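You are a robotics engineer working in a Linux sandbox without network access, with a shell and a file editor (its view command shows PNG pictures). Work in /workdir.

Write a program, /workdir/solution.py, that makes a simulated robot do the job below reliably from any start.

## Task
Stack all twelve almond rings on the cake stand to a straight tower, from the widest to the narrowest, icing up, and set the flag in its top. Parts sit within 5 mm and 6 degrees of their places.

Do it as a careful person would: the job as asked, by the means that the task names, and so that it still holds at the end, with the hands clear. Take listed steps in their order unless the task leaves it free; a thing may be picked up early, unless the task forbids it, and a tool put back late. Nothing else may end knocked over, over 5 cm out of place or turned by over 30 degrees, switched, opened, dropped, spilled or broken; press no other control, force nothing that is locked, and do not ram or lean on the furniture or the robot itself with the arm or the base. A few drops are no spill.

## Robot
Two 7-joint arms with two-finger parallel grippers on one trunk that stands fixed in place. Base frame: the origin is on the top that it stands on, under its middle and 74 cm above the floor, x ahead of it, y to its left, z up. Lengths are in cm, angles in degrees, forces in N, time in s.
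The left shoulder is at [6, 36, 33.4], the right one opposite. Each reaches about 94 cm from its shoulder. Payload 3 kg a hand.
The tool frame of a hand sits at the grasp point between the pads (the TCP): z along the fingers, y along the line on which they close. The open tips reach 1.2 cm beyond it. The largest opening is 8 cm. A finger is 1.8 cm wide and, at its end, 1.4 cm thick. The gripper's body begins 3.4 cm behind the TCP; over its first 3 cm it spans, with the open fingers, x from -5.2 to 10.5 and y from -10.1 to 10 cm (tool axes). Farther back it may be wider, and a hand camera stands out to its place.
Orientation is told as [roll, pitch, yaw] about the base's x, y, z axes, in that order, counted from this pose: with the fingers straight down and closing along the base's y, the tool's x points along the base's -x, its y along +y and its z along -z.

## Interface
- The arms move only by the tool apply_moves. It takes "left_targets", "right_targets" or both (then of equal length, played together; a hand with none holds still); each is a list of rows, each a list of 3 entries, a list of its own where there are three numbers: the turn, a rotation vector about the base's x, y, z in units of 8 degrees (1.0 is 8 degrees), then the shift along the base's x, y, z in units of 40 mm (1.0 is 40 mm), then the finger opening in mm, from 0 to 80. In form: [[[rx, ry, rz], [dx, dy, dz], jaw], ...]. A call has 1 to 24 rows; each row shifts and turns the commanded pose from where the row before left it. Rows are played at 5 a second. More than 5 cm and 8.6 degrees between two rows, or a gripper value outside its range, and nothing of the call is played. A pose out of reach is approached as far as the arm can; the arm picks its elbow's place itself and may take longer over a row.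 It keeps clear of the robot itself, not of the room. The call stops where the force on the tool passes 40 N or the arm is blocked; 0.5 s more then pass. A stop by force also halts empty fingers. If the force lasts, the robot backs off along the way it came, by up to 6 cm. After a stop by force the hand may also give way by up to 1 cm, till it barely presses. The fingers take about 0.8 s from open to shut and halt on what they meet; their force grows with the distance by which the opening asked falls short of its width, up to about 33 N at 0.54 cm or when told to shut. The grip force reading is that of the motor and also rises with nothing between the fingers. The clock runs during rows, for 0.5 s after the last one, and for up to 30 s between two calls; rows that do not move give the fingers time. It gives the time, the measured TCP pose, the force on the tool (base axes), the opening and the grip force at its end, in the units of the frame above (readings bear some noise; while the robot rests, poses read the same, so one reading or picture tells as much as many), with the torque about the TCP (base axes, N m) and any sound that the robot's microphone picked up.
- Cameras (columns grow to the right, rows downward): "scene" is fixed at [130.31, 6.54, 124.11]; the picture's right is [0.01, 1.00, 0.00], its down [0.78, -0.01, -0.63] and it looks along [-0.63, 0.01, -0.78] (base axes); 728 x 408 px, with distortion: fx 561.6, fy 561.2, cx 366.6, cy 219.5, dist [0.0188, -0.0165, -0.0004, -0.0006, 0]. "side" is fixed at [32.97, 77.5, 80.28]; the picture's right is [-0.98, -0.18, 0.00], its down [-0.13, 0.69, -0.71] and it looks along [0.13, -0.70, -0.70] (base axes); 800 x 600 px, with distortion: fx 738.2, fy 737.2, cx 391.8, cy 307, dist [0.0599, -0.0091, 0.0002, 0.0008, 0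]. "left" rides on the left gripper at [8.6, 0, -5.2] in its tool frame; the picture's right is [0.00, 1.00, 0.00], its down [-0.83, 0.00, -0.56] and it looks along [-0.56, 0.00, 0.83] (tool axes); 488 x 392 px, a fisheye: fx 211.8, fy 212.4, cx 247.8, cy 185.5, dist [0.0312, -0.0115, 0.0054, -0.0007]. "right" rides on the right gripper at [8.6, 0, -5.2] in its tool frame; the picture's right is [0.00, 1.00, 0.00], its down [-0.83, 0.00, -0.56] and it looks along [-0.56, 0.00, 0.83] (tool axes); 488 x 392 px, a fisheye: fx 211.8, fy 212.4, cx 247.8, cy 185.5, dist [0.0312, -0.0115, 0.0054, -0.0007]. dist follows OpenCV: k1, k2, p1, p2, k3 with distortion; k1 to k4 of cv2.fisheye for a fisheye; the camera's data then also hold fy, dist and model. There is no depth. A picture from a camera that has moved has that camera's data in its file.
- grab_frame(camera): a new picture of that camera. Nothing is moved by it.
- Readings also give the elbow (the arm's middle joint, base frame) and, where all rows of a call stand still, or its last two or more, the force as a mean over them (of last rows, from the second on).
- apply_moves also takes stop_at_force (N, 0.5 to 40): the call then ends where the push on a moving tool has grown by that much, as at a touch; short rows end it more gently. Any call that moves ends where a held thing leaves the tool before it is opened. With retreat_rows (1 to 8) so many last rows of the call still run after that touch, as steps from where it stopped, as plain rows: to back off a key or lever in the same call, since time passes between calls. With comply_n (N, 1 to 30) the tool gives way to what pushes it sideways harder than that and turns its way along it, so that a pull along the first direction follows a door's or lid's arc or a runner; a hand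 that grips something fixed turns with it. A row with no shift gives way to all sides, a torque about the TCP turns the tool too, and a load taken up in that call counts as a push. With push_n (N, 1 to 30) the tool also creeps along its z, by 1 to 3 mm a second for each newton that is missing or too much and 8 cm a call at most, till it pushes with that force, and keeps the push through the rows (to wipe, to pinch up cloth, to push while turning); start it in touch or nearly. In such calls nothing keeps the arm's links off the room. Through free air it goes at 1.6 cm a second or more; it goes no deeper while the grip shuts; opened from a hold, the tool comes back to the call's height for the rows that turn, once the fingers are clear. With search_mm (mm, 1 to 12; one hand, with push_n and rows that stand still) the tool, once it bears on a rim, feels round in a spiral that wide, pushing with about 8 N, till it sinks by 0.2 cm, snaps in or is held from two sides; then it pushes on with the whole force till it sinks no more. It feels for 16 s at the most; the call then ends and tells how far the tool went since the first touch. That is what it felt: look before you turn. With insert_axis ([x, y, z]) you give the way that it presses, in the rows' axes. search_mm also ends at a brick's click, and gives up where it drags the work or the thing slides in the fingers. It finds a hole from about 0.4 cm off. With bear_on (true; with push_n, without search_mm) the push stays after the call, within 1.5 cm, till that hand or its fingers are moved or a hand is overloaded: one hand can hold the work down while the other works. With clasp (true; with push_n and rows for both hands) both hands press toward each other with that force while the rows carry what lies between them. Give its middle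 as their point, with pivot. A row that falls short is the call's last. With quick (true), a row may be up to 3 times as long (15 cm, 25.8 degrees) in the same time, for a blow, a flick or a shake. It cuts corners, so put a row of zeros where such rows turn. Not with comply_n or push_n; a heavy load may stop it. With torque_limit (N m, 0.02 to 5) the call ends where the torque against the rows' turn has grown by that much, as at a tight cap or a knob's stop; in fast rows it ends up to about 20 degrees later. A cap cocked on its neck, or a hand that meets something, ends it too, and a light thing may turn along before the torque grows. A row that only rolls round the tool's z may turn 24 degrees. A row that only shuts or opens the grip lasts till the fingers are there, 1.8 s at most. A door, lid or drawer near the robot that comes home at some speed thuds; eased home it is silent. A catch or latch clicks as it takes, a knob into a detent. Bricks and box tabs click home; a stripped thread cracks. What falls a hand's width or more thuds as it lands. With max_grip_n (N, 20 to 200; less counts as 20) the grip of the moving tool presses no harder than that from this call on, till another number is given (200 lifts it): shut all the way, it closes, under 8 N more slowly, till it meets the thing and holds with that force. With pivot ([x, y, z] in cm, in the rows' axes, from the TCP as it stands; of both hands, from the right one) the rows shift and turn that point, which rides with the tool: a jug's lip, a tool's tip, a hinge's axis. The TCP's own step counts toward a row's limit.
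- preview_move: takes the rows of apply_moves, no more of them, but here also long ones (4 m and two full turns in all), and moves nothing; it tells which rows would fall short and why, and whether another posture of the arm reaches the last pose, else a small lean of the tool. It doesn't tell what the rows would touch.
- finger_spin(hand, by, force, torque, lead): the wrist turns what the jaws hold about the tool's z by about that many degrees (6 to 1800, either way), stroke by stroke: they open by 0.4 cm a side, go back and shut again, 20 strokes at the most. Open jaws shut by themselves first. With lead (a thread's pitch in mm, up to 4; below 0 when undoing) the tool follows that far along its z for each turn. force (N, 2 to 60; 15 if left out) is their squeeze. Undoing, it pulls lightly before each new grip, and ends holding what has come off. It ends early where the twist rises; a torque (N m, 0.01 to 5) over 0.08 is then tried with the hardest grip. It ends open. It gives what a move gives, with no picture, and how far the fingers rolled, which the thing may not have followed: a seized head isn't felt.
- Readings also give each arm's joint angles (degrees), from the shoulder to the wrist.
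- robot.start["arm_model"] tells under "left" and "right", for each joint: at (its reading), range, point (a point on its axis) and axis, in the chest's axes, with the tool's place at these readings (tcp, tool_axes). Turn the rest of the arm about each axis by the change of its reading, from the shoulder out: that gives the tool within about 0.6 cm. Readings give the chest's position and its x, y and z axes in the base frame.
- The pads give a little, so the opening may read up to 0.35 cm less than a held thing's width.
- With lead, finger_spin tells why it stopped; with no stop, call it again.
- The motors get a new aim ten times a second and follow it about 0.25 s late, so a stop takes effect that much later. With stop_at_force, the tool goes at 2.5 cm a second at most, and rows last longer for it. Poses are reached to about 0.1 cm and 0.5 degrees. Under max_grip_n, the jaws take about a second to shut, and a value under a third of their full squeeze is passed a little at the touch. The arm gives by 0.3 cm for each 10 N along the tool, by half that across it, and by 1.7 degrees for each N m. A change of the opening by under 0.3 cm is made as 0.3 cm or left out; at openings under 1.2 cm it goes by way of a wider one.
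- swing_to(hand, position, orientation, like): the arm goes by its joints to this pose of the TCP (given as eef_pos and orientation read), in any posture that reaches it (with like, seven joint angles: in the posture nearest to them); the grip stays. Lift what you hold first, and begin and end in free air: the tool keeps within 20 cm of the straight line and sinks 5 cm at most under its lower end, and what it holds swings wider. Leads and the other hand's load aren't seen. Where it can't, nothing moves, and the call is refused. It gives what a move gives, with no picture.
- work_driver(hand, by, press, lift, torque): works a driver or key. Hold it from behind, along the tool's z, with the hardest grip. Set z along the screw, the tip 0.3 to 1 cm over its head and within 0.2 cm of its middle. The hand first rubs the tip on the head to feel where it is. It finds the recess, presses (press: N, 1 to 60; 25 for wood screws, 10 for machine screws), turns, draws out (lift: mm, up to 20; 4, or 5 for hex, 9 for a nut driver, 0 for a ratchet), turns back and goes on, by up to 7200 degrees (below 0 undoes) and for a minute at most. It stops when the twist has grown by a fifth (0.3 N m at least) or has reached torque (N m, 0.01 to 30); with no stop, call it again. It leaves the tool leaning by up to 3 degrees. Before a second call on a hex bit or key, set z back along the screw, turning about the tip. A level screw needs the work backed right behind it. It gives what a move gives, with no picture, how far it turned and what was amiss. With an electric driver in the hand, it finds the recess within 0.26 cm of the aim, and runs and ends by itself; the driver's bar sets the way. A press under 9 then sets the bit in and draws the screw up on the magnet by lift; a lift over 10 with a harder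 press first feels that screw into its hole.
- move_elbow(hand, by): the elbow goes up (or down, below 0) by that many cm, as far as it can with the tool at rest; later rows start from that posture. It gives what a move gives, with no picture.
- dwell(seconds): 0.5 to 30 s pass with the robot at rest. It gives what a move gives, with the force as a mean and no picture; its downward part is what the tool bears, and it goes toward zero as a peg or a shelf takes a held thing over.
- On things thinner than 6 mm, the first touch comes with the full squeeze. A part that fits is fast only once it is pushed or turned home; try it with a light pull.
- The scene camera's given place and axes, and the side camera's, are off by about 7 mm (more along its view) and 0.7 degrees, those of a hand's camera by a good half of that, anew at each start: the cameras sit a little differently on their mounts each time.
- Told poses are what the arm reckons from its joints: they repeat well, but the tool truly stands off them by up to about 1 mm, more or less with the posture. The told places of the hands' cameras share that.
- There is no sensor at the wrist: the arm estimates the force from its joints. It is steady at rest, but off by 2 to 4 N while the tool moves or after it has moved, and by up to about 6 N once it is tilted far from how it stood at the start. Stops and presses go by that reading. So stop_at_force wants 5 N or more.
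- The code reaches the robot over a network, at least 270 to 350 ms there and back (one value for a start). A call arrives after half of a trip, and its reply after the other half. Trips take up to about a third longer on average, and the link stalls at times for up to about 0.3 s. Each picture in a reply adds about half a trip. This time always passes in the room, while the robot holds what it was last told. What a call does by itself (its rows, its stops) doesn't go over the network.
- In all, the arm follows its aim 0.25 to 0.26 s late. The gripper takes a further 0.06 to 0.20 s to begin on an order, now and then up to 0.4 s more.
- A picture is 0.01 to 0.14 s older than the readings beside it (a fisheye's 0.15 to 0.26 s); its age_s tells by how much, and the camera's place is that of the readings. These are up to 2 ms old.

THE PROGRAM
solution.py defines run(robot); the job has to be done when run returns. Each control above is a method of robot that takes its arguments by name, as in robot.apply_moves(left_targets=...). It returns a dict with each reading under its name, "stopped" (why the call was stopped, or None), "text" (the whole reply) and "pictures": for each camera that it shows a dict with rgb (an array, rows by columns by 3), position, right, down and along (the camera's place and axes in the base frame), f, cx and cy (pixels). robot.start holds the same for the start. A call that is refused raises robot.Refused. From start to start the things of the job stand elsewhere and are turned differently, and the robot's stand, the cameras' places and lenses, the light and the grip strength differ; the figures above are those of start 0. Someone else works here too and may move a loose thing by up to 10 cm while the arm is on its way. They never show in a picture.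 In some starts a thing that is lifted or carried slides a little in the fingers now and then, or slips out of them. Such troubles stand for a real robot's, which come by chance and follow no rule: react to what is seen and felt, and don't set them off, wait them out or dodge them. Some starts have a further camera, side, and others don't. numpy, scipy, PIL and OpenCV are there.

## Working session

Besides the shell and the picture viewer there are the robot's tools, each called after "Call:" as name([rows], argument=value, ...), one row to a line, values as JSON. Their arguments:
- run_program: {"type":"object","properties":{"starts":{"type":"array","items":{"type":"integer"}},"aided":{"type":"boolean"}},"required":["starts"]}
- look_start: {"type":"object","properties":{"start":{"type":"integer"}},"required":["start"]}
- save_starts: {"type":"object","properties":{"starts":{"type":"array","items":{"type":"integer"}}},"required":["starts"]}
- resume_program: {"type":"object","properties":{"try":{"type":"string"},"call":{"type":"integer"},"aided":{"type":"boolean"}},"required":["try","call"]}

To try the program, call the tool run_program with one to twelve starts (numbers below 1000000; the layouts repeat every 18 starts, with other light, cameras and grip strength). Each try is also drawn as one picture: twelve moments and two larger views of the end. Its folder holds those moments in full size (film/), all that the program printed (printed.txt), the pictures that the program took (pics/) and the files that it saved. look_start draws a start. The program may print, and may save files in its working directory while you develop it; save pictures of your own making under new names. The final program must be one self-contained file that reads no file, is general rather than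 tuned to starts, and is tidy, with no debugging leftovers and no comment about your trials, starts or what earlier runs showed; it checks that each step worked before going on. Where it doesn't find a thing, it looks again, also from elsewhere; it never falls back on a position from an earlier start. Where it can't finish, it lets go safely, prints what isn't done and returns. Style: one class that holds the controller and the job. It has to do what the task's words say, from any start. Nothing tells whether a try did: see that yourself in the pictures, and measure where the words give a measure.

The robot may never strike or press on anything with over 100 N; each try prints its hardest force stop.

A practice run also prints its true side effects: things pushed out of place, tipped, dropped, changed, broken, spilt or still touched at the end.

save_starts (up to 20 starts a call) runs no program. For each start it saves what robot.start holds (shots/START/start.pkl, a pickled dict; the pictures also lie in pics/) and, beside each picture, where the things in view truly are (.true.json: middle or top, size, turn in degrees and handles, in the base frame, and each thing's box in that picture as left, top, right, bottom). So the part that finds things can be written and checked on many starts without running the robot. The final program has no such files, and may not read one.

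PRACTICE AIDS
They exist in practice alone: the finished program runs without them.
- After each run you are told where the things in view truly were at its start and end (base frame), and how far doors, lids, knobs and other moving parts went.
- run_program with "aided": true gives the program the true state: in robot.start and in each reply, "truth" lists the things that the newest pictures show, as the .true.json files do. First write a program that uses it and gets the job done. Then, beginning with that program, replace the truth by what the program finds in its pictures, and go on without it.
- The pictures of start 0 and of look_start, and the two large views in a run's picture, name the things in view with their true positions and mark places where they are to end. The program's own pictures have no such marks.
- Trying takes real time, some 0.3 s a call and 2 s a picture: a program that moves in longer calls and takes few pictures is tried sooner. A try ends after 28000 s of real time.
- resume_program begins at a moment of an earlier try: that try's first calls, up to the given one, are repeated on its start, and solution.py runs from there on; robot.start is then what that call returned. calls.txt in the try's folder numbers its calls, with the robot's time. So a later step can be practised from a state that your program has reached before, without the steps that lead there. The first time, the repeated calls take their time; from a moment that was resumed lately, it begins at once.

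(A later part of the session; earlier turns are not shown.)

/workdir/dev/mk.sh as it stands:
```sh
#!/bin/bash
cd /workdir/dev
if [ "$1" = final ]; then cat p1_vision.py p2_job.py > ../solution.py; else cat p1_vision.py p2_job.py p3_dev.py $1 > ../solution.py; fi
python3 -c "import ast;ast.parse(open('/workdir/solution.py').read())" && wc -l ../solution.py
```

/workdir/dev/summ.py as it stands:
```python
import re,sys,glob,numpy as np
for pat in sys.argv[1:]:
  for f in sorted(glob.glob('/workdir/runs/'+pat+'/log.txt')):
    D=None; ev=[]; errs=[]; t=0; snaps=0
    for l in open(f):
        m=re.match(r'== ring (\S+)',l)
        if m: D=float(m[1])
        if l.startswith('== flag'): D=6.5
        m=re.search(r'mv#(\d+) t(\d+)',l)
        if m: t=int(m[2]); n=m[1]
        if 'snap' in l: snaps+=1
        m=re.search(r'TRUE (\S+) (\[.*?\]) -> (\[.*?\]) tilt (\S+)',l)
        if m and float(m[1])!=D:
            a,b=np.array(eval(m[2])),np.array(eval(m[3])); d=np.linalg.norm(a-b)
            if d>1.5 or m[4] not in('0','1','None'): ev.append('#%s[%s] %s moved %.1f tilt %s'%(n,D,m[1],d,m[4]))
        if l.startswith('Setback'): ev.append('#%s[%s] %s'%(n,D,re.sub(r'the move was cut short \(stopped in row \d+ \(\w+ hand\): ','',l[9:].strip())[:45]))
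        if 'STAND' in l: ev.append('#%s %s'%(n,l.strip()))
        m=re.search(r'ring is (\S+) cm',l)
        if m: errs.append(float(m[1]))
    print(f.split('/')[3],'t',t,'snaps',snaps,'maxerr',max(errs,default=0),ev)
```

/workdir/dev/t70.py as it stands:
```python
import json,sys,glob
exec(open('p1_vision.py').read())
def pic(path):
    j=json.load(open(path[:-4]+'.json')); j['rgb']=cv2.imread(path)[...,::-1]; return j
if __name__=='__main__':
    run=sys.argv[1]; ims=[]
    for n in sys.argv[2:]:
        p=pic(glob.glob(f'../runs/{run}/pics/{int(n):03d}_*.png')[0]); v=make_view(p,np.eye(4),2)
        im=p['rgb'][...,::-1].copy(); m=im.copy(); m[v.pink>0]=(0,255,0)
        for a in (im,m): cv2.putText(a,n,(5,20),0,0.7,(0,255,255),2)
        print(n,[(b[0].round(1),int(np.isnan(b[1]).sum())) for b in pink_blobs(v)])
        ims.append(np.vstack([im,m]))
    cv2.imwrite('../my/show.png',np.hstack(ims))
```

```bash
cd /workdir/dev; python3 summ.py '089*' | cut -c1-100 | awk '{print $1,$7,$8,$9}' | tr '\n' ';'; echo; for r in ../runs/08[789]*; do awk '/== flag/{f=1} f&&/mv#/{n++} END{printf "%d ",n}' $r/log.txt; done; echo; cp p1_vision.py p1_v9.py; cp p2_job.py p2_v9.py; ./mk.sh final; awk 'length>120' ../solution.py | wc -l; python3 -m pyflakes ../solution.py 2>&1 | head -3; grep -nE "open\(|pickle|truth|import time" ../solution.py; md5sum ../solution.py
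```

```text
089_start219 0.19 [] ;089_start222 0.2 [] ;089_start223 0.18 [] ;089_start224 0.15 [] ;089_start225 0.13 [] ;089_start226 0.16 [] ;089_start227 0.11 [] ;089_start228 0.12 [] ;089_start229 0.15 [] ;089_start230 0.12 [] ;089_start231 0.1 [] ;089_start232 0.11 [] ;
38 76 18 69 20 34 22 15 30 14 13 16 13 15 13 36 13 28 45 34 28 14 18 20 32 14 17 44 30 13 30 33 19 15 24 27 
1596 ../solution.py
0
python3.13: No module named pyflakes
64f3ce45ea59b4009c179aace4f1bbb2  ../solution.py
```

Call:
run_program(starts=[2000,2001,2002,2003,2004,2005,2006,2007,2008,2009,2010,2011])

```text
start 2000: the program ran to its end; ended at 629 s after 383 calls; force stops 0; side effects: none; picture: runs/090_start2000/film.png
truly, at the start (base frame, cm): china cake stand middle [37.8, 6.5, 1.7], turned 43.0 degrees; almond ring middle [10.4, -18.1, 1.1], turned 52.0 degrees; almond ring middle [61.8, 35.0, 1.1], turned 79.0 degrees; almond ring middle [30.2, -15.4, 1.1], turned 126.0 degrees; almond ring middle [61.4, 15.4, 1.1], turned 153.0 degrees; almond ring middle [72.9, 24.8, 1.1], turned -170.0 degrees; almond ring middle [18.9, -4.9, 1.1], turned -123.0 degrees; almond ring middle [49.9, 27.0, 1.1], turned -96.0 degrees; almond ring middle [21.3, -29.2, 1.1], turned -49.0 degrees; almond ring middle [10.4, -18.1, 1.1], turned -12.0 degrees; almond ring middle [61.8, 35.0, 1.1], turned 15.0 degrees; almond ring middle [30.2, -15.4, 1.1], turned 62.0 degrees; almond ring middle [61.4, 15.4, 1.1], turned 89.0 degrees; marzipan top with flag middle [52.7, 18.1, 4.2], turned 52.0 degrees; almond ring tray middle [61.0, 25.2, 0.7], turned 42.0 degrees
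truly, at the end (base frame, cm): china cake stand middle [37.8, 6.5, 1.7], turned 43.0 degrees; almond ring middle [37.8, 6.5, 4.1], turned 70.0 degrees; almond ring middle [37.8, 6.4, 5.4], turned 38.0 degrees; almond ring middle [37.8, 6.5, 6.7], turned 141.0 degrees; almond ring middle [37.9, 6.5, 8.0], turned 133.0 degrees; almond ring middle [37.8, 6.6, 9.3], turned 163.0 degrees; almond ring middle [37.8, 6.5, 10.5], turned -82.0 degrees; almond ring middle [37.8, 6.4, 11.8], turned -131.0 degrees; almond ring middle [37.8, 6.5, 13.1], turned -18.0 degrees; almond ring middle [37.9, 6.4, 14.4], turned 35.0 degrees; almond ring middle [37.9, 6.5, 15.7], turned -29.0 degrees; almond ring middle [37.8, 6.5, 17.0], turned 78.0 degrees; almond ring middle [37.8, 6.7, 18.3], turned 67.0 degrees; marzipan top with flag middle [39.4, 7.4, 21.8], turned 28.0 degrees; almond ring sheet middle [19.8, -16.9, 0.4], turned 52.0 degrees
Setback: the move was cut short (stopped in row 4 (left hand): the held thing left the tool; the commanded pose is now the measured one).
The tower stands and the flag is set.

start 2001: the program ran to its end; ended at 553 s after 346 calls; force stops 0; side effects: none; picture: runs/090_start2001/film.png
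truly, at the start (base frame, cm): china cake stand middle [37.1, 6.7, 1.7], turned 45.0 degrees; almond ring middle [9.3, -14.8, 1.1], turned 48.0 degrees; almond ring middle [60.9, 35.9, 1.1], turned 75.0 degrees; almond ring middle [29.2, -13.4, 1.1], turned 122.0 degrees; almond ring middle [59.1, 16.3, 1.1], turned 149.0 degrees; almond ring middle [71.1, 24.9, 1.1], turned -174.0 degrees; almond ring middle [18.6, -2.2, 1.1], turned -127.0 degrees; almond ring middle [48.4, 28.8, 1.1], turned -100.0 degrees; almond ring middle [19.4, -24.9, 1.1], turned 165.0 degrees; almond ring middle [9.3, -14.8, 1.1], turned -16.0 degrees; almond ring middle [60.9, 35.9, 1.1], turned 11.0 degrees; almond ring middle [29.2, -13.4, 1.1], turned 58.0 degrees; almond ring middle [59.1, 16.3, 1.1], turned 85.0 degrees; marzipan top with flag middle [50.5, 19.7, 4.2], turned 48.0 degrees; almond ring tray middle [59.3, 26.1, 0.7], turned 38.0 degrees; almond ring sheet middle [18.8, -14.2, 0.4], turned 48.0 degrees
truly, at the end (base frame, cm): china cake stand middle [37.1, 6.7, 1.7], turned 45.0 degrees; almond ring middle [37.1, 6.7, 4.1], turned 100.0 degrees; almond ring middle [37.1, 6.7, 5.4], turned 19.0 degrees; almond ring middle [37.2, 6.8, 6.7], turned 140.0 degrees; almond ring middle [37.1, 6.7, 8.0], turned 133.0 degrees; almond ring middle [37.1, 6.7, 9.3], turned 147.0 degrees; almond ring middle [37.1, 6.8, 10.5], turned -87.0 degrees; almond ring middle [37.1, 6.6, 11.8], turned -133.0 degrees; almond ring middle [37.1, 6.6, 13.1], turned 178.0 degrees; almond ring middle [37.1, 6.7, 14.4], turned 32.0 degrees; almond ring middle [37.1, 6.6, 15.7], turned -29.0 degrees; almond ring middle [37.1, 6.6, 17.0], turned 82.0 degrees; almond ring middle [37.2, 6.7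, 18.3], turned 55.0 degrees; marzipan top with flag middle [38.6, 7.5, 21.8], turned 29.0 degrees; almond ring sheet middle [18.8, -14.2, 0.4], turned 48.0 degrees; almond ring tray middle [59.3, 26.1, 0.7], turned 38.0 degrees
The tower stands and the flag is set.

start 2002: the program ran to its end; ended at 504 s after 314 calls; force stops 0; side effects: none; picture: runs/090_start2002/film.png
truly, at the start (base frame, cm): china cake stand middle [37.9, 6.4, 1.7], turned 51.0 degrees; almond ring middle [8.6, -15.4, 1.1], turned 48.0 degrees; almond ring middle [60.0, 36.8, 1.1], turned 81.0 degrees; almond ring middle [28.5, -13.9, 1.1], turned 122.0 degrees; almond ring middle [60.4, 17.1, 1.1], turned 155.0 degrees; almond ring middle [71.5, 27.0, 1.1], turned -168.0 degrees; almond ring middle [17.8, -2.7, 1.1], turned -127.0 degrees; almond ring middle [48.4, 28.3, 1.1], turned -94.0 degrees; almond ring middle [18.8, -29.2, 1.1], turned 118.0 degrees; almond ring middle [8.6, -15.4, 1.1], turned -16.0 degrees; almond ring middle [60.0, 36.8, 1.1], turned 17.0 degrees; almond ring middle [28.5, -13.9, 1.1], turned 58.0 degrees; almond ring middle [60.4, 17.1, 1.1], turned 91.0 degrees; marzipan top with flag middle [51.6, 19.5, 4.2], turned 54.0 degrees; almond ring tray middle [59.6, 26.9, 0.7], turned 44.0 degrees
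truly, at the end (base frame, cm): china cake stand middle [37.9, 6.4, 1.7], turned 51.0 degrees; almond ring middle [37.8, 6.4, 4.1], turned 109.0 degrees; almond ring middle [37.9, 6.4, 5.4], turned 7.0 degrees; almond ring middle [37.9, 6.4, 6.7], turned 144.0 degrees; almond ring middle [37.9, 6.4, 8.0], turned 132.0 degrees; almond ring middle [37.9, 6.4, 9.3], turned 155.0 degrees; almond ring middle [37.9, 6.4, 10.5], turned -96.0 degrees; almond ring middle [37.9, 6.4, 11.8], turned -131.0 degrees; almond ring middle [37.9, 6.4, 13.1], turned 144.0 degrees; almond ring middle [37.9, 6.3, 14.4], turned 23.0 degrees; almond ring middle [37.9, 6.4, 15.7], turned -30.0 degrees; almond ring middle [37.9, 6.4, 17.0], turned 87.0 degrees; almond ring middle [37.9, 6.5, 18.3], turned 70.0 degrees; marzipan top with flag middle [38.9, 7.6, 21.8], turned 43.0 degrees; almond ring sheet middle [18.0, -14.8, 0.4], turned 48.0 degrees
The tower stands and the flag is set.

start 2003: the program ran to its end; ended at 515 s after 324 calls; force stops 0; side effects: none; picture: runs/090_start2003/film.png
truly, at the start (base frame, cm): china cake stand middle [36.3, 5.8, 1.7], turned 46.0 degrees; almond ring middle [10.1, -17.7, 1.1], turned 46.0 degrees; almond ring middle [57.9, 37.3, 1.1], turned 87.0 degrees; almond ring middle [30.0, -16.9, 1.1], turned 120.0 degrees; almond ring middle [60.4, 17.8, 1.1], turned 161.0 degrees; almond ring middle [70.3, 28.9, 1.1], turned -162.0 degrees; almond ring middle [19.7, -5.4, 1.1], turned -129.0 degrees; almond ring middle [47.3, 27.7, 1.1], turned -88.0 degrees; almond ring middle [19.8, -29.9, 1.1], turned -55.0 degrees; almond ring middle [10.1, -17.7, 1.1], turned -18.0 degrees; almond ring middle [57.9, 37.3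, 1.1], turned 23.0 degrees; almond ring middle [30.0, -16.9, 1.1], turned 56.0 degrees; almond ring middle [60.4, 17.8, 1.1], turned 97.0 degrees; marzipan top with flag middle [51.4, 19.3, 4.2], turned 60.0 degrees; almond ring tray middle [58.5, 27.5, 0.7], turned 50.0 degrees
truly, at the end (base frame, cm): china cake stand middle [36.3, 5.8, 1.7], turned 46.0 degrees; almond ring middle [36.3, 5.7, 4.1], turned 83.0 degrees; almond ring middle [36.3, 5.8, 5.4], turned 37.0 degrees; almond ring middle [36.4, 5.8, 6.7], turned 130.0 degrees; almond ring middle [36.3, 5.8, 8.0], turned 132.0 degrees; almond ring middle [36.3, 5.7, 9.3], turned 155.0 degrees; almond ring middle [36.2, 5.8, 10.5], turned -102.0 degrees; almond ring middle [36.3, 5.7, 11.8], turned -119.0 degrees; almond ring middle [36.2, 5.7, 13.1], turned -30.0 degrees; almond ring middle [36.3, 5.7, 14.4], turned 22.0 degrees; almond ring middle [36.3, 5.7, 15.7], turned -20.0 degrees; almond ring middle [36.3, 5.8, 17.0], turned 72.0 degrees; almond ring middle [36.3, 5.9, 18.3], turned 70.0 degrees; marzipan top with flag middle [37.5, 7.0, 21.8], turned 44.0 degrees; almond ring tray middle [58.5, 27.5, 0.7], turned 50.0 degrees; almond ring sheet middle [19.5, -17.4, 0.4], turned 46.0 degrees
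The tower stands and the flag is set.

start 2004: the program ran to its end; ended at 513 s after 327 calls; force stops 0; side effects: none; picture: runs/090_start2004/film.png
truly, at the start (base frame, cm): china cake stand middle [37.1, 6.7, 1.7], turned 45.0 degrees; almond ring middle [8.8, -15.1, 1.1], turned 47.0 degrees; almond ring middle [57.5, 37.3, 1.1], turned 90.0 degrees; almond ring middle [28.8, -13.9, 1.1], turned 121.0 degrees; almond ring middle [61.1, 17.9, 1.1], turned 164.0 degrees; almond ring middle [70.4, 29.4, 1.1], turned -159.0 degrees; almond ring middle [17.0, -2.4, 1.1], turned 62.0 degrees; almond ring middle [47.4, 27.1, 1.1], turned -85.0 degrees; almond ring middle [18.8, -27.0, 1.1], turned -54.0 degrees; almond ring middle [8.8, -15.1, 1.1], turned -17.0 degrees; almond ring middle [57.5, 37.3, 1.1], turned 26.0 degrees; almond ring middle [28.8, -13.9, 1.1], turned 57.0 degrees; almond ring middle [61.1, 17.9, 1.1], turned 100.0 degrees; marzipan top with flag middle [51.9, 18.9, 4.2], turned 63.0 degrees; almond ring tray middle [58.7, 27.4, 0.7], turned 53.0 degrees
truly, at the end (base frame, cm): china cake stand middle [37.1, 6.7, 1.7], turned 45.0 degrees; almond ring middle [37.2, 6.7, 4.1], turned 109.0 degrees; almond ring middle [37.1, 6.7, 5.4], turned 50.0 degrees; almond ring middle [37.2, 6.7, 6.7], turned 141.0 degrees; almond ring middle [37.2, 6.7, 8.0], turned 142.0 degrees; almond ring middle [37.2, 6.7, 9.3], turned 153.0 degrees; almond ring middle [37.1, 6.7, 10.5], turned 112.0 degrees; almond ring middle [37.1, 6.6, 11.8], turned -119.0 degrees; almond ring middle [37.2, 6.7, 13.1], turned -16.0 degrees; almond ring middle [37.2, 6.7, 14.4], turned 18.0 degrees; almond ring middle [37.1, 6.7, 15.7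], turned -15.0 degrees; almond ring middle [37.2, 6.7, 17.0], turned 77.0 degrees; almond ring middle [37.1, 6.7, 18.3], turned 70.0 degrees; marzipan top with flag middle [38.3, 7.8, 21.8], turned 44.0 degrees; almond ring sheet middle [18.3, -14.6, 0.4], turned 47.0 degrees
The tower stands and the flag is set.

start 2005: the program ran to its end; ended at 558 s after 354 calls; force stops 0; side effects: none; picture: runs/090_start2005/film.png
truly, at the start (base frame, cm): china cake stand middle [38.4, 6.0, 1.7], turned 48.0 degrees; almond ring middle [9.2, -13.2, 1.1], turned 45.0 degrees; almond ring middle [58.7, 35.3, 1.1], turned 90.0 degrees; almond ring middle [29.1, -12.9, 1.1], turned 119.0 degrees; almond ring middle [62.0, 15.9, 1.1], turned 164.0 degrees; almond ring middle [71.5, 27.3, 1.1], turned -159.0 degrees; almond ring middle [19.2, -1.1, 1.1], turned -130.0 degrees; almond ring middle [48.5, 25.3, 1.1], turned -85.0 degrees; almond ring middle [18.1, -28.1, 1.1], turned -19.0 degrees; almond ring middle [9.2, -13.2, 1.1], turned -19.0 degrees; almond ring middle [58.7, 35.3, 1.1], turned 26.0 degrees; almond ring middle [29.1, -12.9, 1.1], turned 55.0 degrees; almond ring middle [62.0, 15.9, 1.1], turned 100.0 degrees; marzipan top with flag middle [52.9, 17.0, 4.2], turned 63.0 degrees; almond ring tray middle [59.8, 25.5, 0.7], turned 53.0 degrees
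truly, at the end (base frame, cm): china cake stand middle [38.4, 6.0, 1.7], turned 48.0 degrees; almond ring middle [38.4, 6.0, 4.1], turned 76.0 degrees; almond ring middle [38.3, 5.9, 5.4], turned 45.0 degrees; almond ring middle [38.3, 6.0, 6.7], turned 135.0 degrees; almond ring middle [38.3, 6.0, 8.0], turned 147.0 degrees; almond ring middle [38.4, 6.0, 9.3], turned 155.0 degrees; almond ring middle [38.3, 6.0, 10.5], turned -99.0 degrees; almond ring middle [38.3, 5.9, 11.8], turned -119.0 degrees; almond ring middle [38.3, 5.9, 13.1], turned 21.0 degrees; almond ring middle [38.3, 5.9, 14.4], turned 22.0 degrees; almond ring middle [38.4, 5.9, 15.7], turned -20.0 degrees; almond ring middle [38.4, 6.0, 17.0], turned 77.0 degrees; almond ring middle [38.3, 5.9, 18.3], turned 130.0 degrees; marzipan top with flag middle [39.5, 7.1, 21.8], turned 46.0 degrees; almond ring sheet middle [18.6, -13.1, 0.4], turned 45.0 degrees; almond ring tray middle [59.8, 25.5, 0.7], turned 53.0 degrees
Setback: the move was cut short (stopped in row 6 (left hand): the held thing left the tool; the commanded pose is now the measured one).
The tower stands and the flag is set.

start 2006: the program ran to its end; ended at 514 s after 318 calls; force stops 0; side effects: none; picture: runs/090_start2006/film.png
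truly, at the start (base frame, cm): china cake stand middle [37.1, 6.7, 1.7], turned 45.0 degrees; almond ring middle [9.1, -16.1, 1.1], turned 51.0 degrees; almond ring middle [63.3, 34.5, 1.1], turned 69.0 degrees; almond ring middle [28.9, -13.7, 1.1], turned 125.0 degrees; almond ring middle [59.8, 15.1, 1.1], turned 143.0 degrees; almond ring middle [72.6, 22.6, 1.1], turned -180.0 degrees; almond ring middle [17.8, -3.0, 1.1], turned -124.0 degrees; almond ring middle [50.3, 28.5, 1.1], turned -106.0 degrees; almond ring middle [19.3, -24.2, 1.1], turned 148.0 degrees; almond ring middle [9.1, -16.1, 1.1], turned -13.0 degrees; almond ring middle [63.3, 34.5, 1.1], turned 5.0 degrees; almond ring middle [28.9, -13.7, 1.1], turned 61.0 degrees; almond ring middle [59.8, 15.1, 1.1], turned 79.0 degrees; marzipan top with flag middle [51.6, 19.3, 4.2], turned 42.0 degrees; almond ring tray middle [60.9, 24.9, 0.7], turned 32.0 degrees
truly, at the end (base frame, cm): china cake stand middle [37.1, 6.7, 1.7], turned 45.0 degrees; almond ring middle [37.1, 6.7, 4.1], turned 90.0 degrees; almond ring middle [37.1, 6.7, 5.4], turned 28.0 degrees; almond ring middle [37.1, 6.8, 6.7], turned 146.0 degrees; almond ring middle [37.1, 6.8, 8.0], turned 119.0 degrees; almond ring middle [37.1, 6.8, 9.3], turned 138.0 degrees; almond ring middle [37.1, 6.7, 10.5], turned -86.0 degrees; almond ring middle [37.1, 6.7, 11.8], turned -134.0 degrees; almond ring middle [37.1, 6.7, 13.1], turned -168.0 degrees; almond ring middle [37.2, 6.7, 14.4], turned 35.0 degrees; almond ring middle [37.1, 6.6, 15.7], turned -35.0 degrees; almond ring middle [37.0, 6.6, 17.0], turned 82.0 degrees; almond ring middle [37.1, 6.8, 18.3], turned 55.0 degrees; marzipan top with flag middle [38.6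, 7.5, 21.8], turned 29.0 degrees; almond ring sheet middle [18.6, -15.0, 0.4], turned 51.0 degrees
The tower stands and the flag is set.

start 2007: the program ran to its end; ended at 608 s after 424 calls; force stops 0; side effects: none; picture: runs/090_start2007/film.png
truly, at the start (base frame, cm): china cake stand middle [38.9, 6.6, 1.7], turned 51.0 degrees; almond ring middle [11.1, -17.5, 1.1], turned 49.0 degrees; almond ring middle [59.3, 37.0, 1.1], turned 90.0 degrees; almond ring middle [30.9, -15.8, 1.1], turned 123.0 degrees; almond ring middle [62.8, 17.7, 1.1], turned 164.0 degrees; almond ring middle [72.1, 29.2, 1.1], turned -159.0 degrees; almond ring middle [20.1, -4.7, 1.1], turned -126.0 degrees; almond ring middle [49.2, 26.9, 1.1], turned -85.0 degrees; almond ring middle [23.2, -29.5, 1.1], turned -141.0 degrees; almond ring middle [11.1, -17.5, 1.1], turned -15.0 degrees; almond ring middle [59.3, 37.0, 1.1], turned 26.0 degrees; almond ring middle [30.9, -15.8, 1.1], turned 59.0 degrees; almond ring middle [62.8, 17.7, 1.1], turned 100.0 degrees; marzipan top with flag middle [53.7, 18.7, 4.2], turned 63.0 degrees; almond ring tray middle [60.4, 27.2, 0.7], turned 53.0 degrees
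truly, at the end (base frame, cm): china cake stand middle [38.9, 6.6, 1.7], turned 51.0 degrees; almond ring middle [38.9, 6.6, 4.1], turned 90.0 degrees; almond ring middle [38.9, 6.6, 5.4], turned 33.0 degrees; almond ring middle [39.0, 6.6, 6.7], turned 139.0 degrees; almond ring middle [38.9, 6.5, 8.0], turned 132.0 degrees; almond ring middle [39.0, 6.6, 9.3], turned 168.0 degrees; almond ring middle [38.9, 6.6, 10.5], turned -91.0 degrees; almond ring middle [38.9, 6.5, 11.8], turned -110.0 degrees; almond ring middle [38.9, 6.7, 13.1], turned -116.0 degrees; almond ring middle [39.0, 6.6, 14.4], turned 34.0 degrees; almond ring middle [39.0, 6.5, 15.7], turned -20.0 degrees; almond ring middle [39.0, 6.6, 17.0], turned 71.0 degrees; almond ring middle [38.9, 6.6, 18.3], turned 76.0 degrees; marzipan top with flag middle [40.0, 7.7, 21.8], turned 44.0 degrees; almond ring sheet middle [20.5, -16.8, 0.4], turned 49.0 degrees
Setback: the move was cut short (stopped in row 4 (left hand): the held thing left the tool; the commanded pose is now the measured one).
The tower stands and the flag is set.

start 2008: the program ran to its end; ended at 574 s after 356 calls; force stops 0; side effects: none; picture: runs/090_start2008/film.png
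truly, at the start (base frame, cm): china cake stand middle [37.1, 6.7, 1.7], turned 45.0 degrees; almond ring middle [9.5, -16.1, 1.1], turned 50.0 degrees; almond ring middle [58.3, 35.0, 1.1], turned 92.0 degrees; almond ring middle [29.3, -14.0, 1.1], turned 124.0 degrees; almond ring middle [62.6, 15.8, 1.1], turned 166.0 degrees; almond ring middle [71.5, 27.7, 1.1], turned -157.0 degrees; almond ring middle [18.3, -3.1, 1.1], turned -125.0 degrees; almond ring middle [48.6, 24.5, 1.1], turned -83.0 degrees; almond ring middle [18.5, -29.1, 1.1], turned -116.0 degrees; almond ring middle [9.5, -16.1, 1.1], turned -14.0 degrees; almond ring middle [58.3, 35.0, 1.1], turned 28.0 degrees; almond ring middle [29.3, -14.0, 1.1], turned 60.0 degrees; almond ring middle [62.6, 15.8, 1.1], turned 102.0 degrees; marzipan top with flag middle [53.4, 16.5, 4.2], turned 65.0 degrees; almond ring tray middle [59.8, 25.3, 0.7], turned 55.0 degrees
truly, at the end (base frame, cm): china cake stand middle [37.1, 6.7, 1.7], turned 45.0 degrees; almond ring middle [37.2, 6.7, 4.1], turned 100.0 degrees; almond ring middle [37.1, 6.7, 5.4], turned 63.0 degrees; almond ring middle [37.1, 6.7, 6.7], turned 139.0 degrees; almond ring middle [37.1, 6.7, 8.0], turned 143.0 degrees; almond ring middle [37.1, 6.8, 9.3], turned 160.0 degrees; almond ring middle [37.1, 6.8, 10.5], turned -90.0 degrees; almond ring middle [37.1, 6.7, 11.8], turned -102.0 degrees; almond ring middle [37.1, 6.7, 13.1], turned -79.0 degrees; almond ring middle [37.1, 6.6, 14.4], turned 25.0 degrees; almond ring middle [37.1, 6.7, 15.7], turned -15.0 degrees; almond ring middle [37.1, 6.7, 17.0], turned 82.0 degrees; almond ring middle [37.1, 6.8, 18.3], turned 85.0 degrees; marzipan top with flag middle [37.9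, 8.2, 21.8], turned 60.0 degrees; almond ring tray middle [59.8, 25.3, 0.7], turned 55.0 degrees
Setback: the flag isn't in the fingers.
The tower stands and the flag is set.

start 2009: the program ran to its end; ended at 575 s after 362 calls; force stops 0; side effects: none; picture: runs/090_start2009/film.png
truly, at the start (base frame, cm): china cake stand middle [38.3, 5.6, 1.7], turned -129.0 degrees; almond ring middle [9.6, -17.4, 1.1], turned 49.0 degrees; almond ring middle [62.6, 36.3, 1.1], turned 74.0 degrees; almond ring middle [29.5, -15.4, 1.1], turned 123.0 degrees; almond ring middle [60.6, 16.8, 1.1], turned 148.0 degrees; almond ring middle [72.8, 25.2, 1.1], turned -175.0 degrees; almond ring middle [18.6, -4.5, 1.1], turned -126.0 degrees; almond ring middle [50.1, 29.4, 1.1], turned -101.0 degrees; almond ring middle [21.4, -28.2, 1.1], turned 28.0 degrees; almond ring middle [9.6, -17.4, 1.1], turned -15.0 degrees; almond ring middle [62.6, 36.3, 1.1], turned 10.0 degrees; almond ring middle [29.5, -15.4, 1.1], turned 59.0 degrees; almond ring middle [60.6, 16.8, 1.1], turned 84.0 degrees; marzipan top with flag middle [52.2, 20.2, 4.2], turned 47.0 degrees; almond ring tray middle [61.0, 26.6, 0.7], turned 37.0 degrees
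truly, at the end (base frame, cm): china cake stand middle [38.3, 5.6, 1.7], turned -129.0 degrees; almond ring middle [38.3, 5.6, 4.1], turned 110.0 degrees; almond ring middle [38.3, 5.6, 5.4], turned 7.0 degrees; almond ring middle [38.2, 5.6, 6.7], turned 139.0 degrees; almond ring middle [38.3, 5.6, 8.0], turned 119.0 degrees; almond ring middle [38.3, 5.6, 9.3], turned 145.0 degrees; almond ring middle [38.2, 5.6, 10.5], turned -103.0 degrees; almond ring middle [38.2, 5.6, 11.8], turned -133.0 degrees; almond ring middle [38.3, 5.5, 13.1], turned 57.0 degrees; almond ring middle [38.3, 5.5, 14.4], turned 23.0 degrees; almond ring middle [38.3, 5.6, 15.7], turned -30.0 degrees; almond ring middle [38.3, 5.5, 17.0], turned 87.0 degrees; almond ring middle [38.2, 5.6, 18.3], turned 55.0 degrees; marzipan top with flag middle [39.6, 6.4, 21.8], turned 29.0 degrees; almond ring sheet middle [19.1, -16.5, 0.4], turned 49.0 degrees
The tower stands and the flag is set.

start 2010: the program ran to its end; ended at 507 s after 311 calls; force stops 0; side effects: none; picture: runs/090_start2010/film.png
truly, at the start (base frame, cm): china cake stand middle [36.0, -12.7, 1.7], turned 129.0 degrees; almond ring middle [60.3, -39.9, 1.1], turned 130.0 degrees; almond ring middle [9.6, 11.9, 1.1], turned 175.0 degrees; almond ring middle [61.6, -20.0, 1.1], turned -156.0 degrees; almond ring middle [29.2, 13.4, 1.1], turned -111.0 degrees; almond ring middle [18.7, 23.9, 1.1], turned -74.0 degrees; almond ring middle [49.0, -29.0, 1.1], turned -45.0 degrees; almond ring middle [18.8, 0.8, 1.1], turned 0.0 degrees; almond ring middle [72.1, -29.9, 1.1], turned 127.0 degrees; almond ring middle [60.3, -39.9, 1.1], turned 66.0 degrees; almond ring middle [9.6,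 11.9, 1.1], turned 111.0 degrees; almond ring middle [61.6, -20.0, 1.1], turned 140.0 degrees; almond ring middle [29.2, 13.4, 1.1], turned -175.0 degrees; marzipan top with flag middle [27.4, 4.5, 4.2], turned 148.0 degrees; almond ring sheet middle [60.9, -30.4, 0.4], turned 130.0 degrees
truly, at the end (base frame, cm): china cake stand middle [36.0, -12.7, 1.7], turned 129.0 degrees; almond ring middle [36.0, -12.7, 4.1], turned 164.0 degrees; almond ring middle [36.1, -12.8, 5.4], turned 130.0 degrees; almond ring middle [36.0, -12.8, 6.7], turned -129.0 degrees; almond ring middle [36.0, -12.7, 8.0], turned -138.0 degrees; almond ring middle [36.0, -12.8, 9.3], turned -92.0 degrees; almond ring middle [36.0, -12.8, 10.5], turned -22.0 degrees; almond ring middle [36.0, -12.8, 11.8], turned -29.0 degrees; almond ring middle [36.0, -12.7, 13.1], turned 168.0 degrees; almond ring middle [36.0, -12.7, 14.4], turned 115.0 degrees; almond ring middle [35.9, -12.7, 15.7], turned 30.0 degrees; almond ring middle [36.0, -12.7, 17.0], turned 154.0 degrees; almond ring middle [36.0, -12.7, 18.3], turned 110.0 degrees; marzipan top with flag middle [35.2, -11.2, 21.8], turned 119.0 degrees; almond ring sheet middle [60.9, -30.4, 0.4], turned 130.0 degrees
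The tower stands and the flag is set.

start 2011: the program ran to its end; ended at 571 s after 346 calls; force stops 0; side effects: none; picture: runs/090_start2011/film.png
truly, at the start (base frame, cm): china cake stand middle [36.2, 11.7, 1.7], turned 46.0 degrees; almond ring middle [7.5, -15.7, 1.1], turned 50.0 degrees; almond ring middle [58.5, 38.2, 1.1], turned 84.0 degrees; almond ring middle [27.3, -13.5, 1.1], turned 124.0 degrees; almond ring middle [59.9, 18.5, 1.1], turned 158.0 degrees; almond ring middle [70.4, 29.0, 1.1], turned -165.0 degrees; almond ring middle [16.2, -2.7, 1.1], turned -125.0 degrees; almond ring middle [46.1, 28.1, 1.1], turned -52.0 degrees; almond ring middle [18.0, -27.1, 1.1], turned -51.0 degrees; almond ring middle [7.5, -15.7, 1.1], turned -14.0 degrees; almond ring middle [58.5, 38.2, 1.1], turned 20.0 degrees; almond ring middle [27.3, -13.5, 1.1], turned 60.0 degrees; almond ring middle [59.9, 18.5, 1.1], turned 94.0 degrees; marzipan top with flag middle [51.0, 20.5, 4.2], turned 57.0 degrees; almond ring tray middle [58.6, 28.3, 0.7], turned 47.0 degrees
truly, at the end (base frame, cm): china cake stand middle [36.2, 11.7, 1.7], turned 46.0 degrees; almond ring middle [36.1, 11.8, 4.1], turned -135.0 degrees; almond ring middle [36.1, 11.7, 5.4], turned 53.0 degrees; almond ring middle [36.1, 11.7, 6.7], turned 149.0 degrees; almond ring middle [36.2, 11.7, 8.0], turned 142.0 degrees; almond ring middle [36.2, 11.7, 9.3], turned -161.0 degrees; almond ring middle [36.1, 11.7, 10.5], turned -89.0 degrees; almond ring middle [36.2, 11.7, 11.8], turned -79.0 degrees; almond ring middle [36.1, 11.6, 13.1], turned -79.0 degrees; almond ring middle [36.2, 11.7, 14.4], turned -2.0 degrees; almond ring middle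 [36.1, 11.7, 15.7], turned -15.0 degrees; almond ring middle [36.2, 11.7, 17.0], turned 97.0 degrees; almond ring middle [36.1, 11.7, 18.3], turned 141.0 degrees; marzipan top with flag middle [37.3, 12.9, 21.8], turned 46.0 degrees; almond ring tray middle [58.6, 28.3, 0.7], turned 47.0 degrees
The tower stands and the flag is set.
```

```bash
cd /workdir; md5sum solution.py; wc -l solution.py; ls runs | grep 090; for n in 2000 2005 2007 2008; do echo "== $n"; cat runs/090_start$n/printed.txt | head -20; ls runs/090_start$n; done
```

```text
64f3ce45ea59b4009c179aace4f1bbb2  solution.py
1596 solution.py
090_start2000
090_start2001
090_start2002
090_start2003
090_start2004
090_start2005
090_start2006
090_start2007
090_start2008
090_start2009
090_start2010
090_start2011
== 2000
Setback: the move was cut short (stopped in row 4 (left hand): the held thing left the tool; the commanded pose is now the measured one).
The tower stands and the flag is set.
calls.txt
film
film.png
pics
printed.txt
solution.py
== 2005
Setback: the move was cut short (stopped in row 6 (left hand): the held thing left the tool; the commanded pose is now the measured one).
The tower stands and the flag is set.
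calls.txt
film
film.png
pics
printed.txt
solution.py
== 2007
Setback: the move was cut short (stopped in row 4 (left hand): the held thing left the tool; the commanded pose is now the measured one).
The tower stands and the flag is set.
calls.txt
film
film.png
pics
printed.txt
solution.py
== 2008
Setback: the flag isn't in the fingers.
The tower stands and the flag is set.
calls.txt
film
film.png
pics
printed.txt
solution.py
```

View /workdir/runs/090_start2008/film.png

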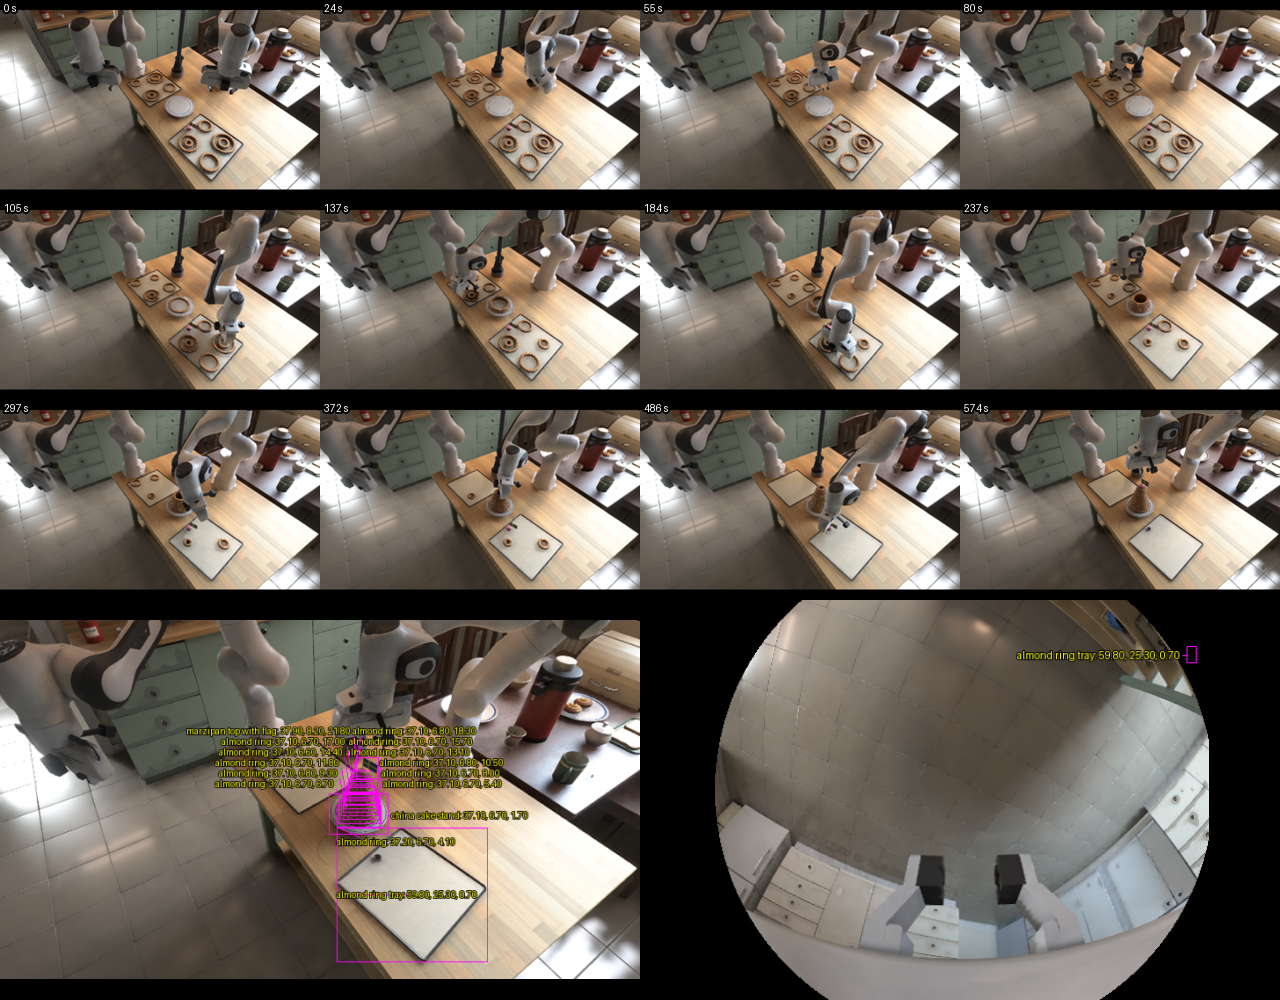

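```bash
cd /workdir; for n in 2000 2005 2007; do echo "== $n"; grep -n -i "left the tool" runs/090_start$n/calls.txt | cut -c1-260; wc -l runs/090_start$n/calls.txt; done; head -5 runs/090_start2008/calls.txt | cut -c1-260; tail -45 runs/090_start2008/calls.txt | cut -c1-160; ls runs/090_start2008/pics | grep png | tail -30; cat dev/grid.py
```

```text
== 2000
383 runs/090_start2000/calls.txt
== 2005
354 runs/090_start2005/calls.txt
== 2007
424 runs/090_start2007/calls.txt
1 0.2 s grab_frame
2 2.0 s grab_frame
3 7.2 s apply_moves
4 8.3 s move_elbow
5 8.7 s preview_move
312 501.4 s apply_moves
313 501.8 s grab_frame
314 504.1 s apply_moves
315 504.4 s grab_frame
316 506.5 s apply_moves
317 508.3 s apply_moves
318 510.1 s apply_moves
319 510.5 s preview_move
320 514.0 s apply_moves
321 514.4 s grab_frame
322 516.2 s preview_move
323 519.3 s apply_moves
324 519.7 s grab_frame
325 520.4 s preview_move
326 524.5 s apply_moves
327 524.9 s grab_frame
328 525.5 s preview_move
329 529.9 s apply_moves
330 530.3 s grab_frame
331 531.2 s preview_move
332 535.1 s apply_moves
333 535.5 s grab_frame
334 539.1 s apply_moves
335 542.2 s apply_moves
336 543.7 s apply_moves
337 546.0 s apply_moves
338 547.7 s apply_moves
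339 549.5 s apply_moves
340 549.9 s grab_frame
341 552.1 s apply_moves
342 552.5 s grab_frame
343 553.1 s preview_move
344 553.5 s preview_move
345 556.4 s apply_moves
346 556.7 s grab_frame
347 558.4 s apply_moves
348 560.5 s apply_moves
349 562.5 s apply_moves
350 564.4 s apply_moves
351 564.8 s preview_move
352 568.2 s apply_moves
353 568.6 s grab_frame
354 569.1 s preview_move
355 573.4 s apply_moves
356 574.0 s grab_frame
273_left.png
276_left.png
283_left.png
287_left.png
292_left.png
295_left.png
299_left.png
305_left.png
309_left.png
315_left.png
318_left.png
321_left.png
325_left.png
329_left.png
335_left.png
338_left.png
341_left.png
344_left.png
356_left.png
358_left.png
365_left.png
368_left.png
371_left.png
374_left.png
377_left.png
385_left.png
387_left.png
391_left.png
398_left.png
402_left.png
from t70 import *
run=sys.argv[1]; ims=[]
for n in sys.argv[2:]:
    p=pic(glob.glob(f'../runs/{run}/pics/{int(n):03d}_*.png')[0]); im=p['rgb'][...,::-1].copy(); cv2.putText(im,n,(5,20),0,0.7,(0,255,255),2); ims.append(im)
    print(n,p['position'],p['along'])
while len(ims)%4: ims.append(ims[0]*0)
cv2.imwrite('../my/show.png',np.vstack([np.hstack(ims[i:i+4]) for i in range(0,len(ims),4)]))
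```

```bash
cd /workdir; for n in 2000 2005 2007 2008; do echo "== $n"; ls runs/090_start$n/pics | grep png | tr '\n' ' ' | sed 's/_left.png//g; s/_right.png/R/g; s/_scene.png/S/g; s/_side.png/D/g'; echo; done; sed -n 270,312p runs/090_start2008/calls.txt | tr '\n' ';'; cd dev; python3 grid.py 090_start2008 321 325 329 335 338 341 344 356 358 365 368 371 >/dev/null
```

```text
== 2000
000 000R 000S 000D 001 002R 010 014 017 022 026 029 033 037 040 044 048 052 056 059 068 073 079 083 086 095 100 105 109 113 121 126 131 135 138 146 151 156 160 163 173 177 180 184 188 193 198 201 205 209 213 219 222 225 230 234 239 243 246 249 253 256 259 262 266 269 272 275 280 284 289 293 296 300 304 310 313 316 320 325 327 332 335 338 343 347 352 355 358 363 367 372 375 378 383 414 416 420 427 430 
== 2005
000 000R 000S 000D 001 002R 009 012 016 020 024 029 032 036 040 043 047 051 055 059 063 072 077 083 087 090 099 104 109 113 117 125 129 135 138 142 150 154 160 164 167 170 174 177 182 186 192 195 198 203 207 212 216 219 224 228 233 237 240 246 251 256 259 263 267 271 277 280 283 287 297 300 303 307 311 315 320 324 327 331 335 341 344 347 353 357 363 366 369 372 384 386 390 398 401 
== 2007
000 000R 000S 000D 001 002R 009 013 017 021 025 028 032 036 039 043 047 051 055 059 067 073 079 083 087 095 100 102 108 112 115 123 128 133 137 140 148 153 155 160 164 167 171 176 178 183 187 190 193 197 200 204 209 214 217 221 225 229 235 238 241 244 248 251 254 257 261 264 299 323 327 332 337 340 343 348 352 357 360 363 373 377 380 383 387 392 398 401 404 408 412 418 421 424 428 432 438 441 444 448 454 456 460 467 470 
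== 2008
000 000R 000S 000D 001 002R 009 013 017 021 025 028 032 036 039 043 047 050 060 065 071 075 079 087 092 098 101 105 113 118 123 127 131 139 143 149 152 156 160 166 171 175 178 182 187 192 196 199 203 208 213 216 220 223 226 230 233 237 242 247 250 253 260 264 270 273 276 283 287 292 295 299 305 309 315 318 321 325 329 335 338 341 344 356 358 365 368 371 374 377 385 387 391 398 402 
270 431.7 s apply_moves;271 433.1 s apply_moves;272 435.1 s apply_moves;273 436.8 s apply_moves;274 437.2 s grab_frame;275 438.1 s preview_move;276 442.0 s apply_moves;277 442.4 s grab_frame;278 443.3 s preview_move;279 445.4 s apply_moves;280 445.8 s grab_frame;281 447.8 s apply_moves;282 450.1 s apply_moves;283 451.8 s apply_moves;284 452.2 s grab_frame;285 452.8 s preview_move;286 453.2 s preview_move;287 457.6 s apply_moves;288 457.9 s grab_frame;289 459.6 s apply_moves;290 461.1 s apply_moves;291 462.9 s apply_moves;292 464.6 s apply_moves;293 465.0 s grab_frame;294 465.6 s preview_move;295 468.4 s apply_moves;296 468.9 s grab_frame;297 469.4 s preview_move;298 473.7 s apply_moves;299 474.0 s grab_frame;300 475.1 s preview_move;301 478.8 s apply_moves;302 479.3 s grab_frame;303 483.0 s apply_moves;304 485.8 s apply_moves;305 487.4 s apply_moves;306 490.2 s apply_moves;307 491.5 s apply_moves;308 493.6 s apply_moves;309 495.1 s apply_moves;310 497.9 s apply_moves;311 499.6 s apply_moves;312 501.4 s apply_moves;
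```

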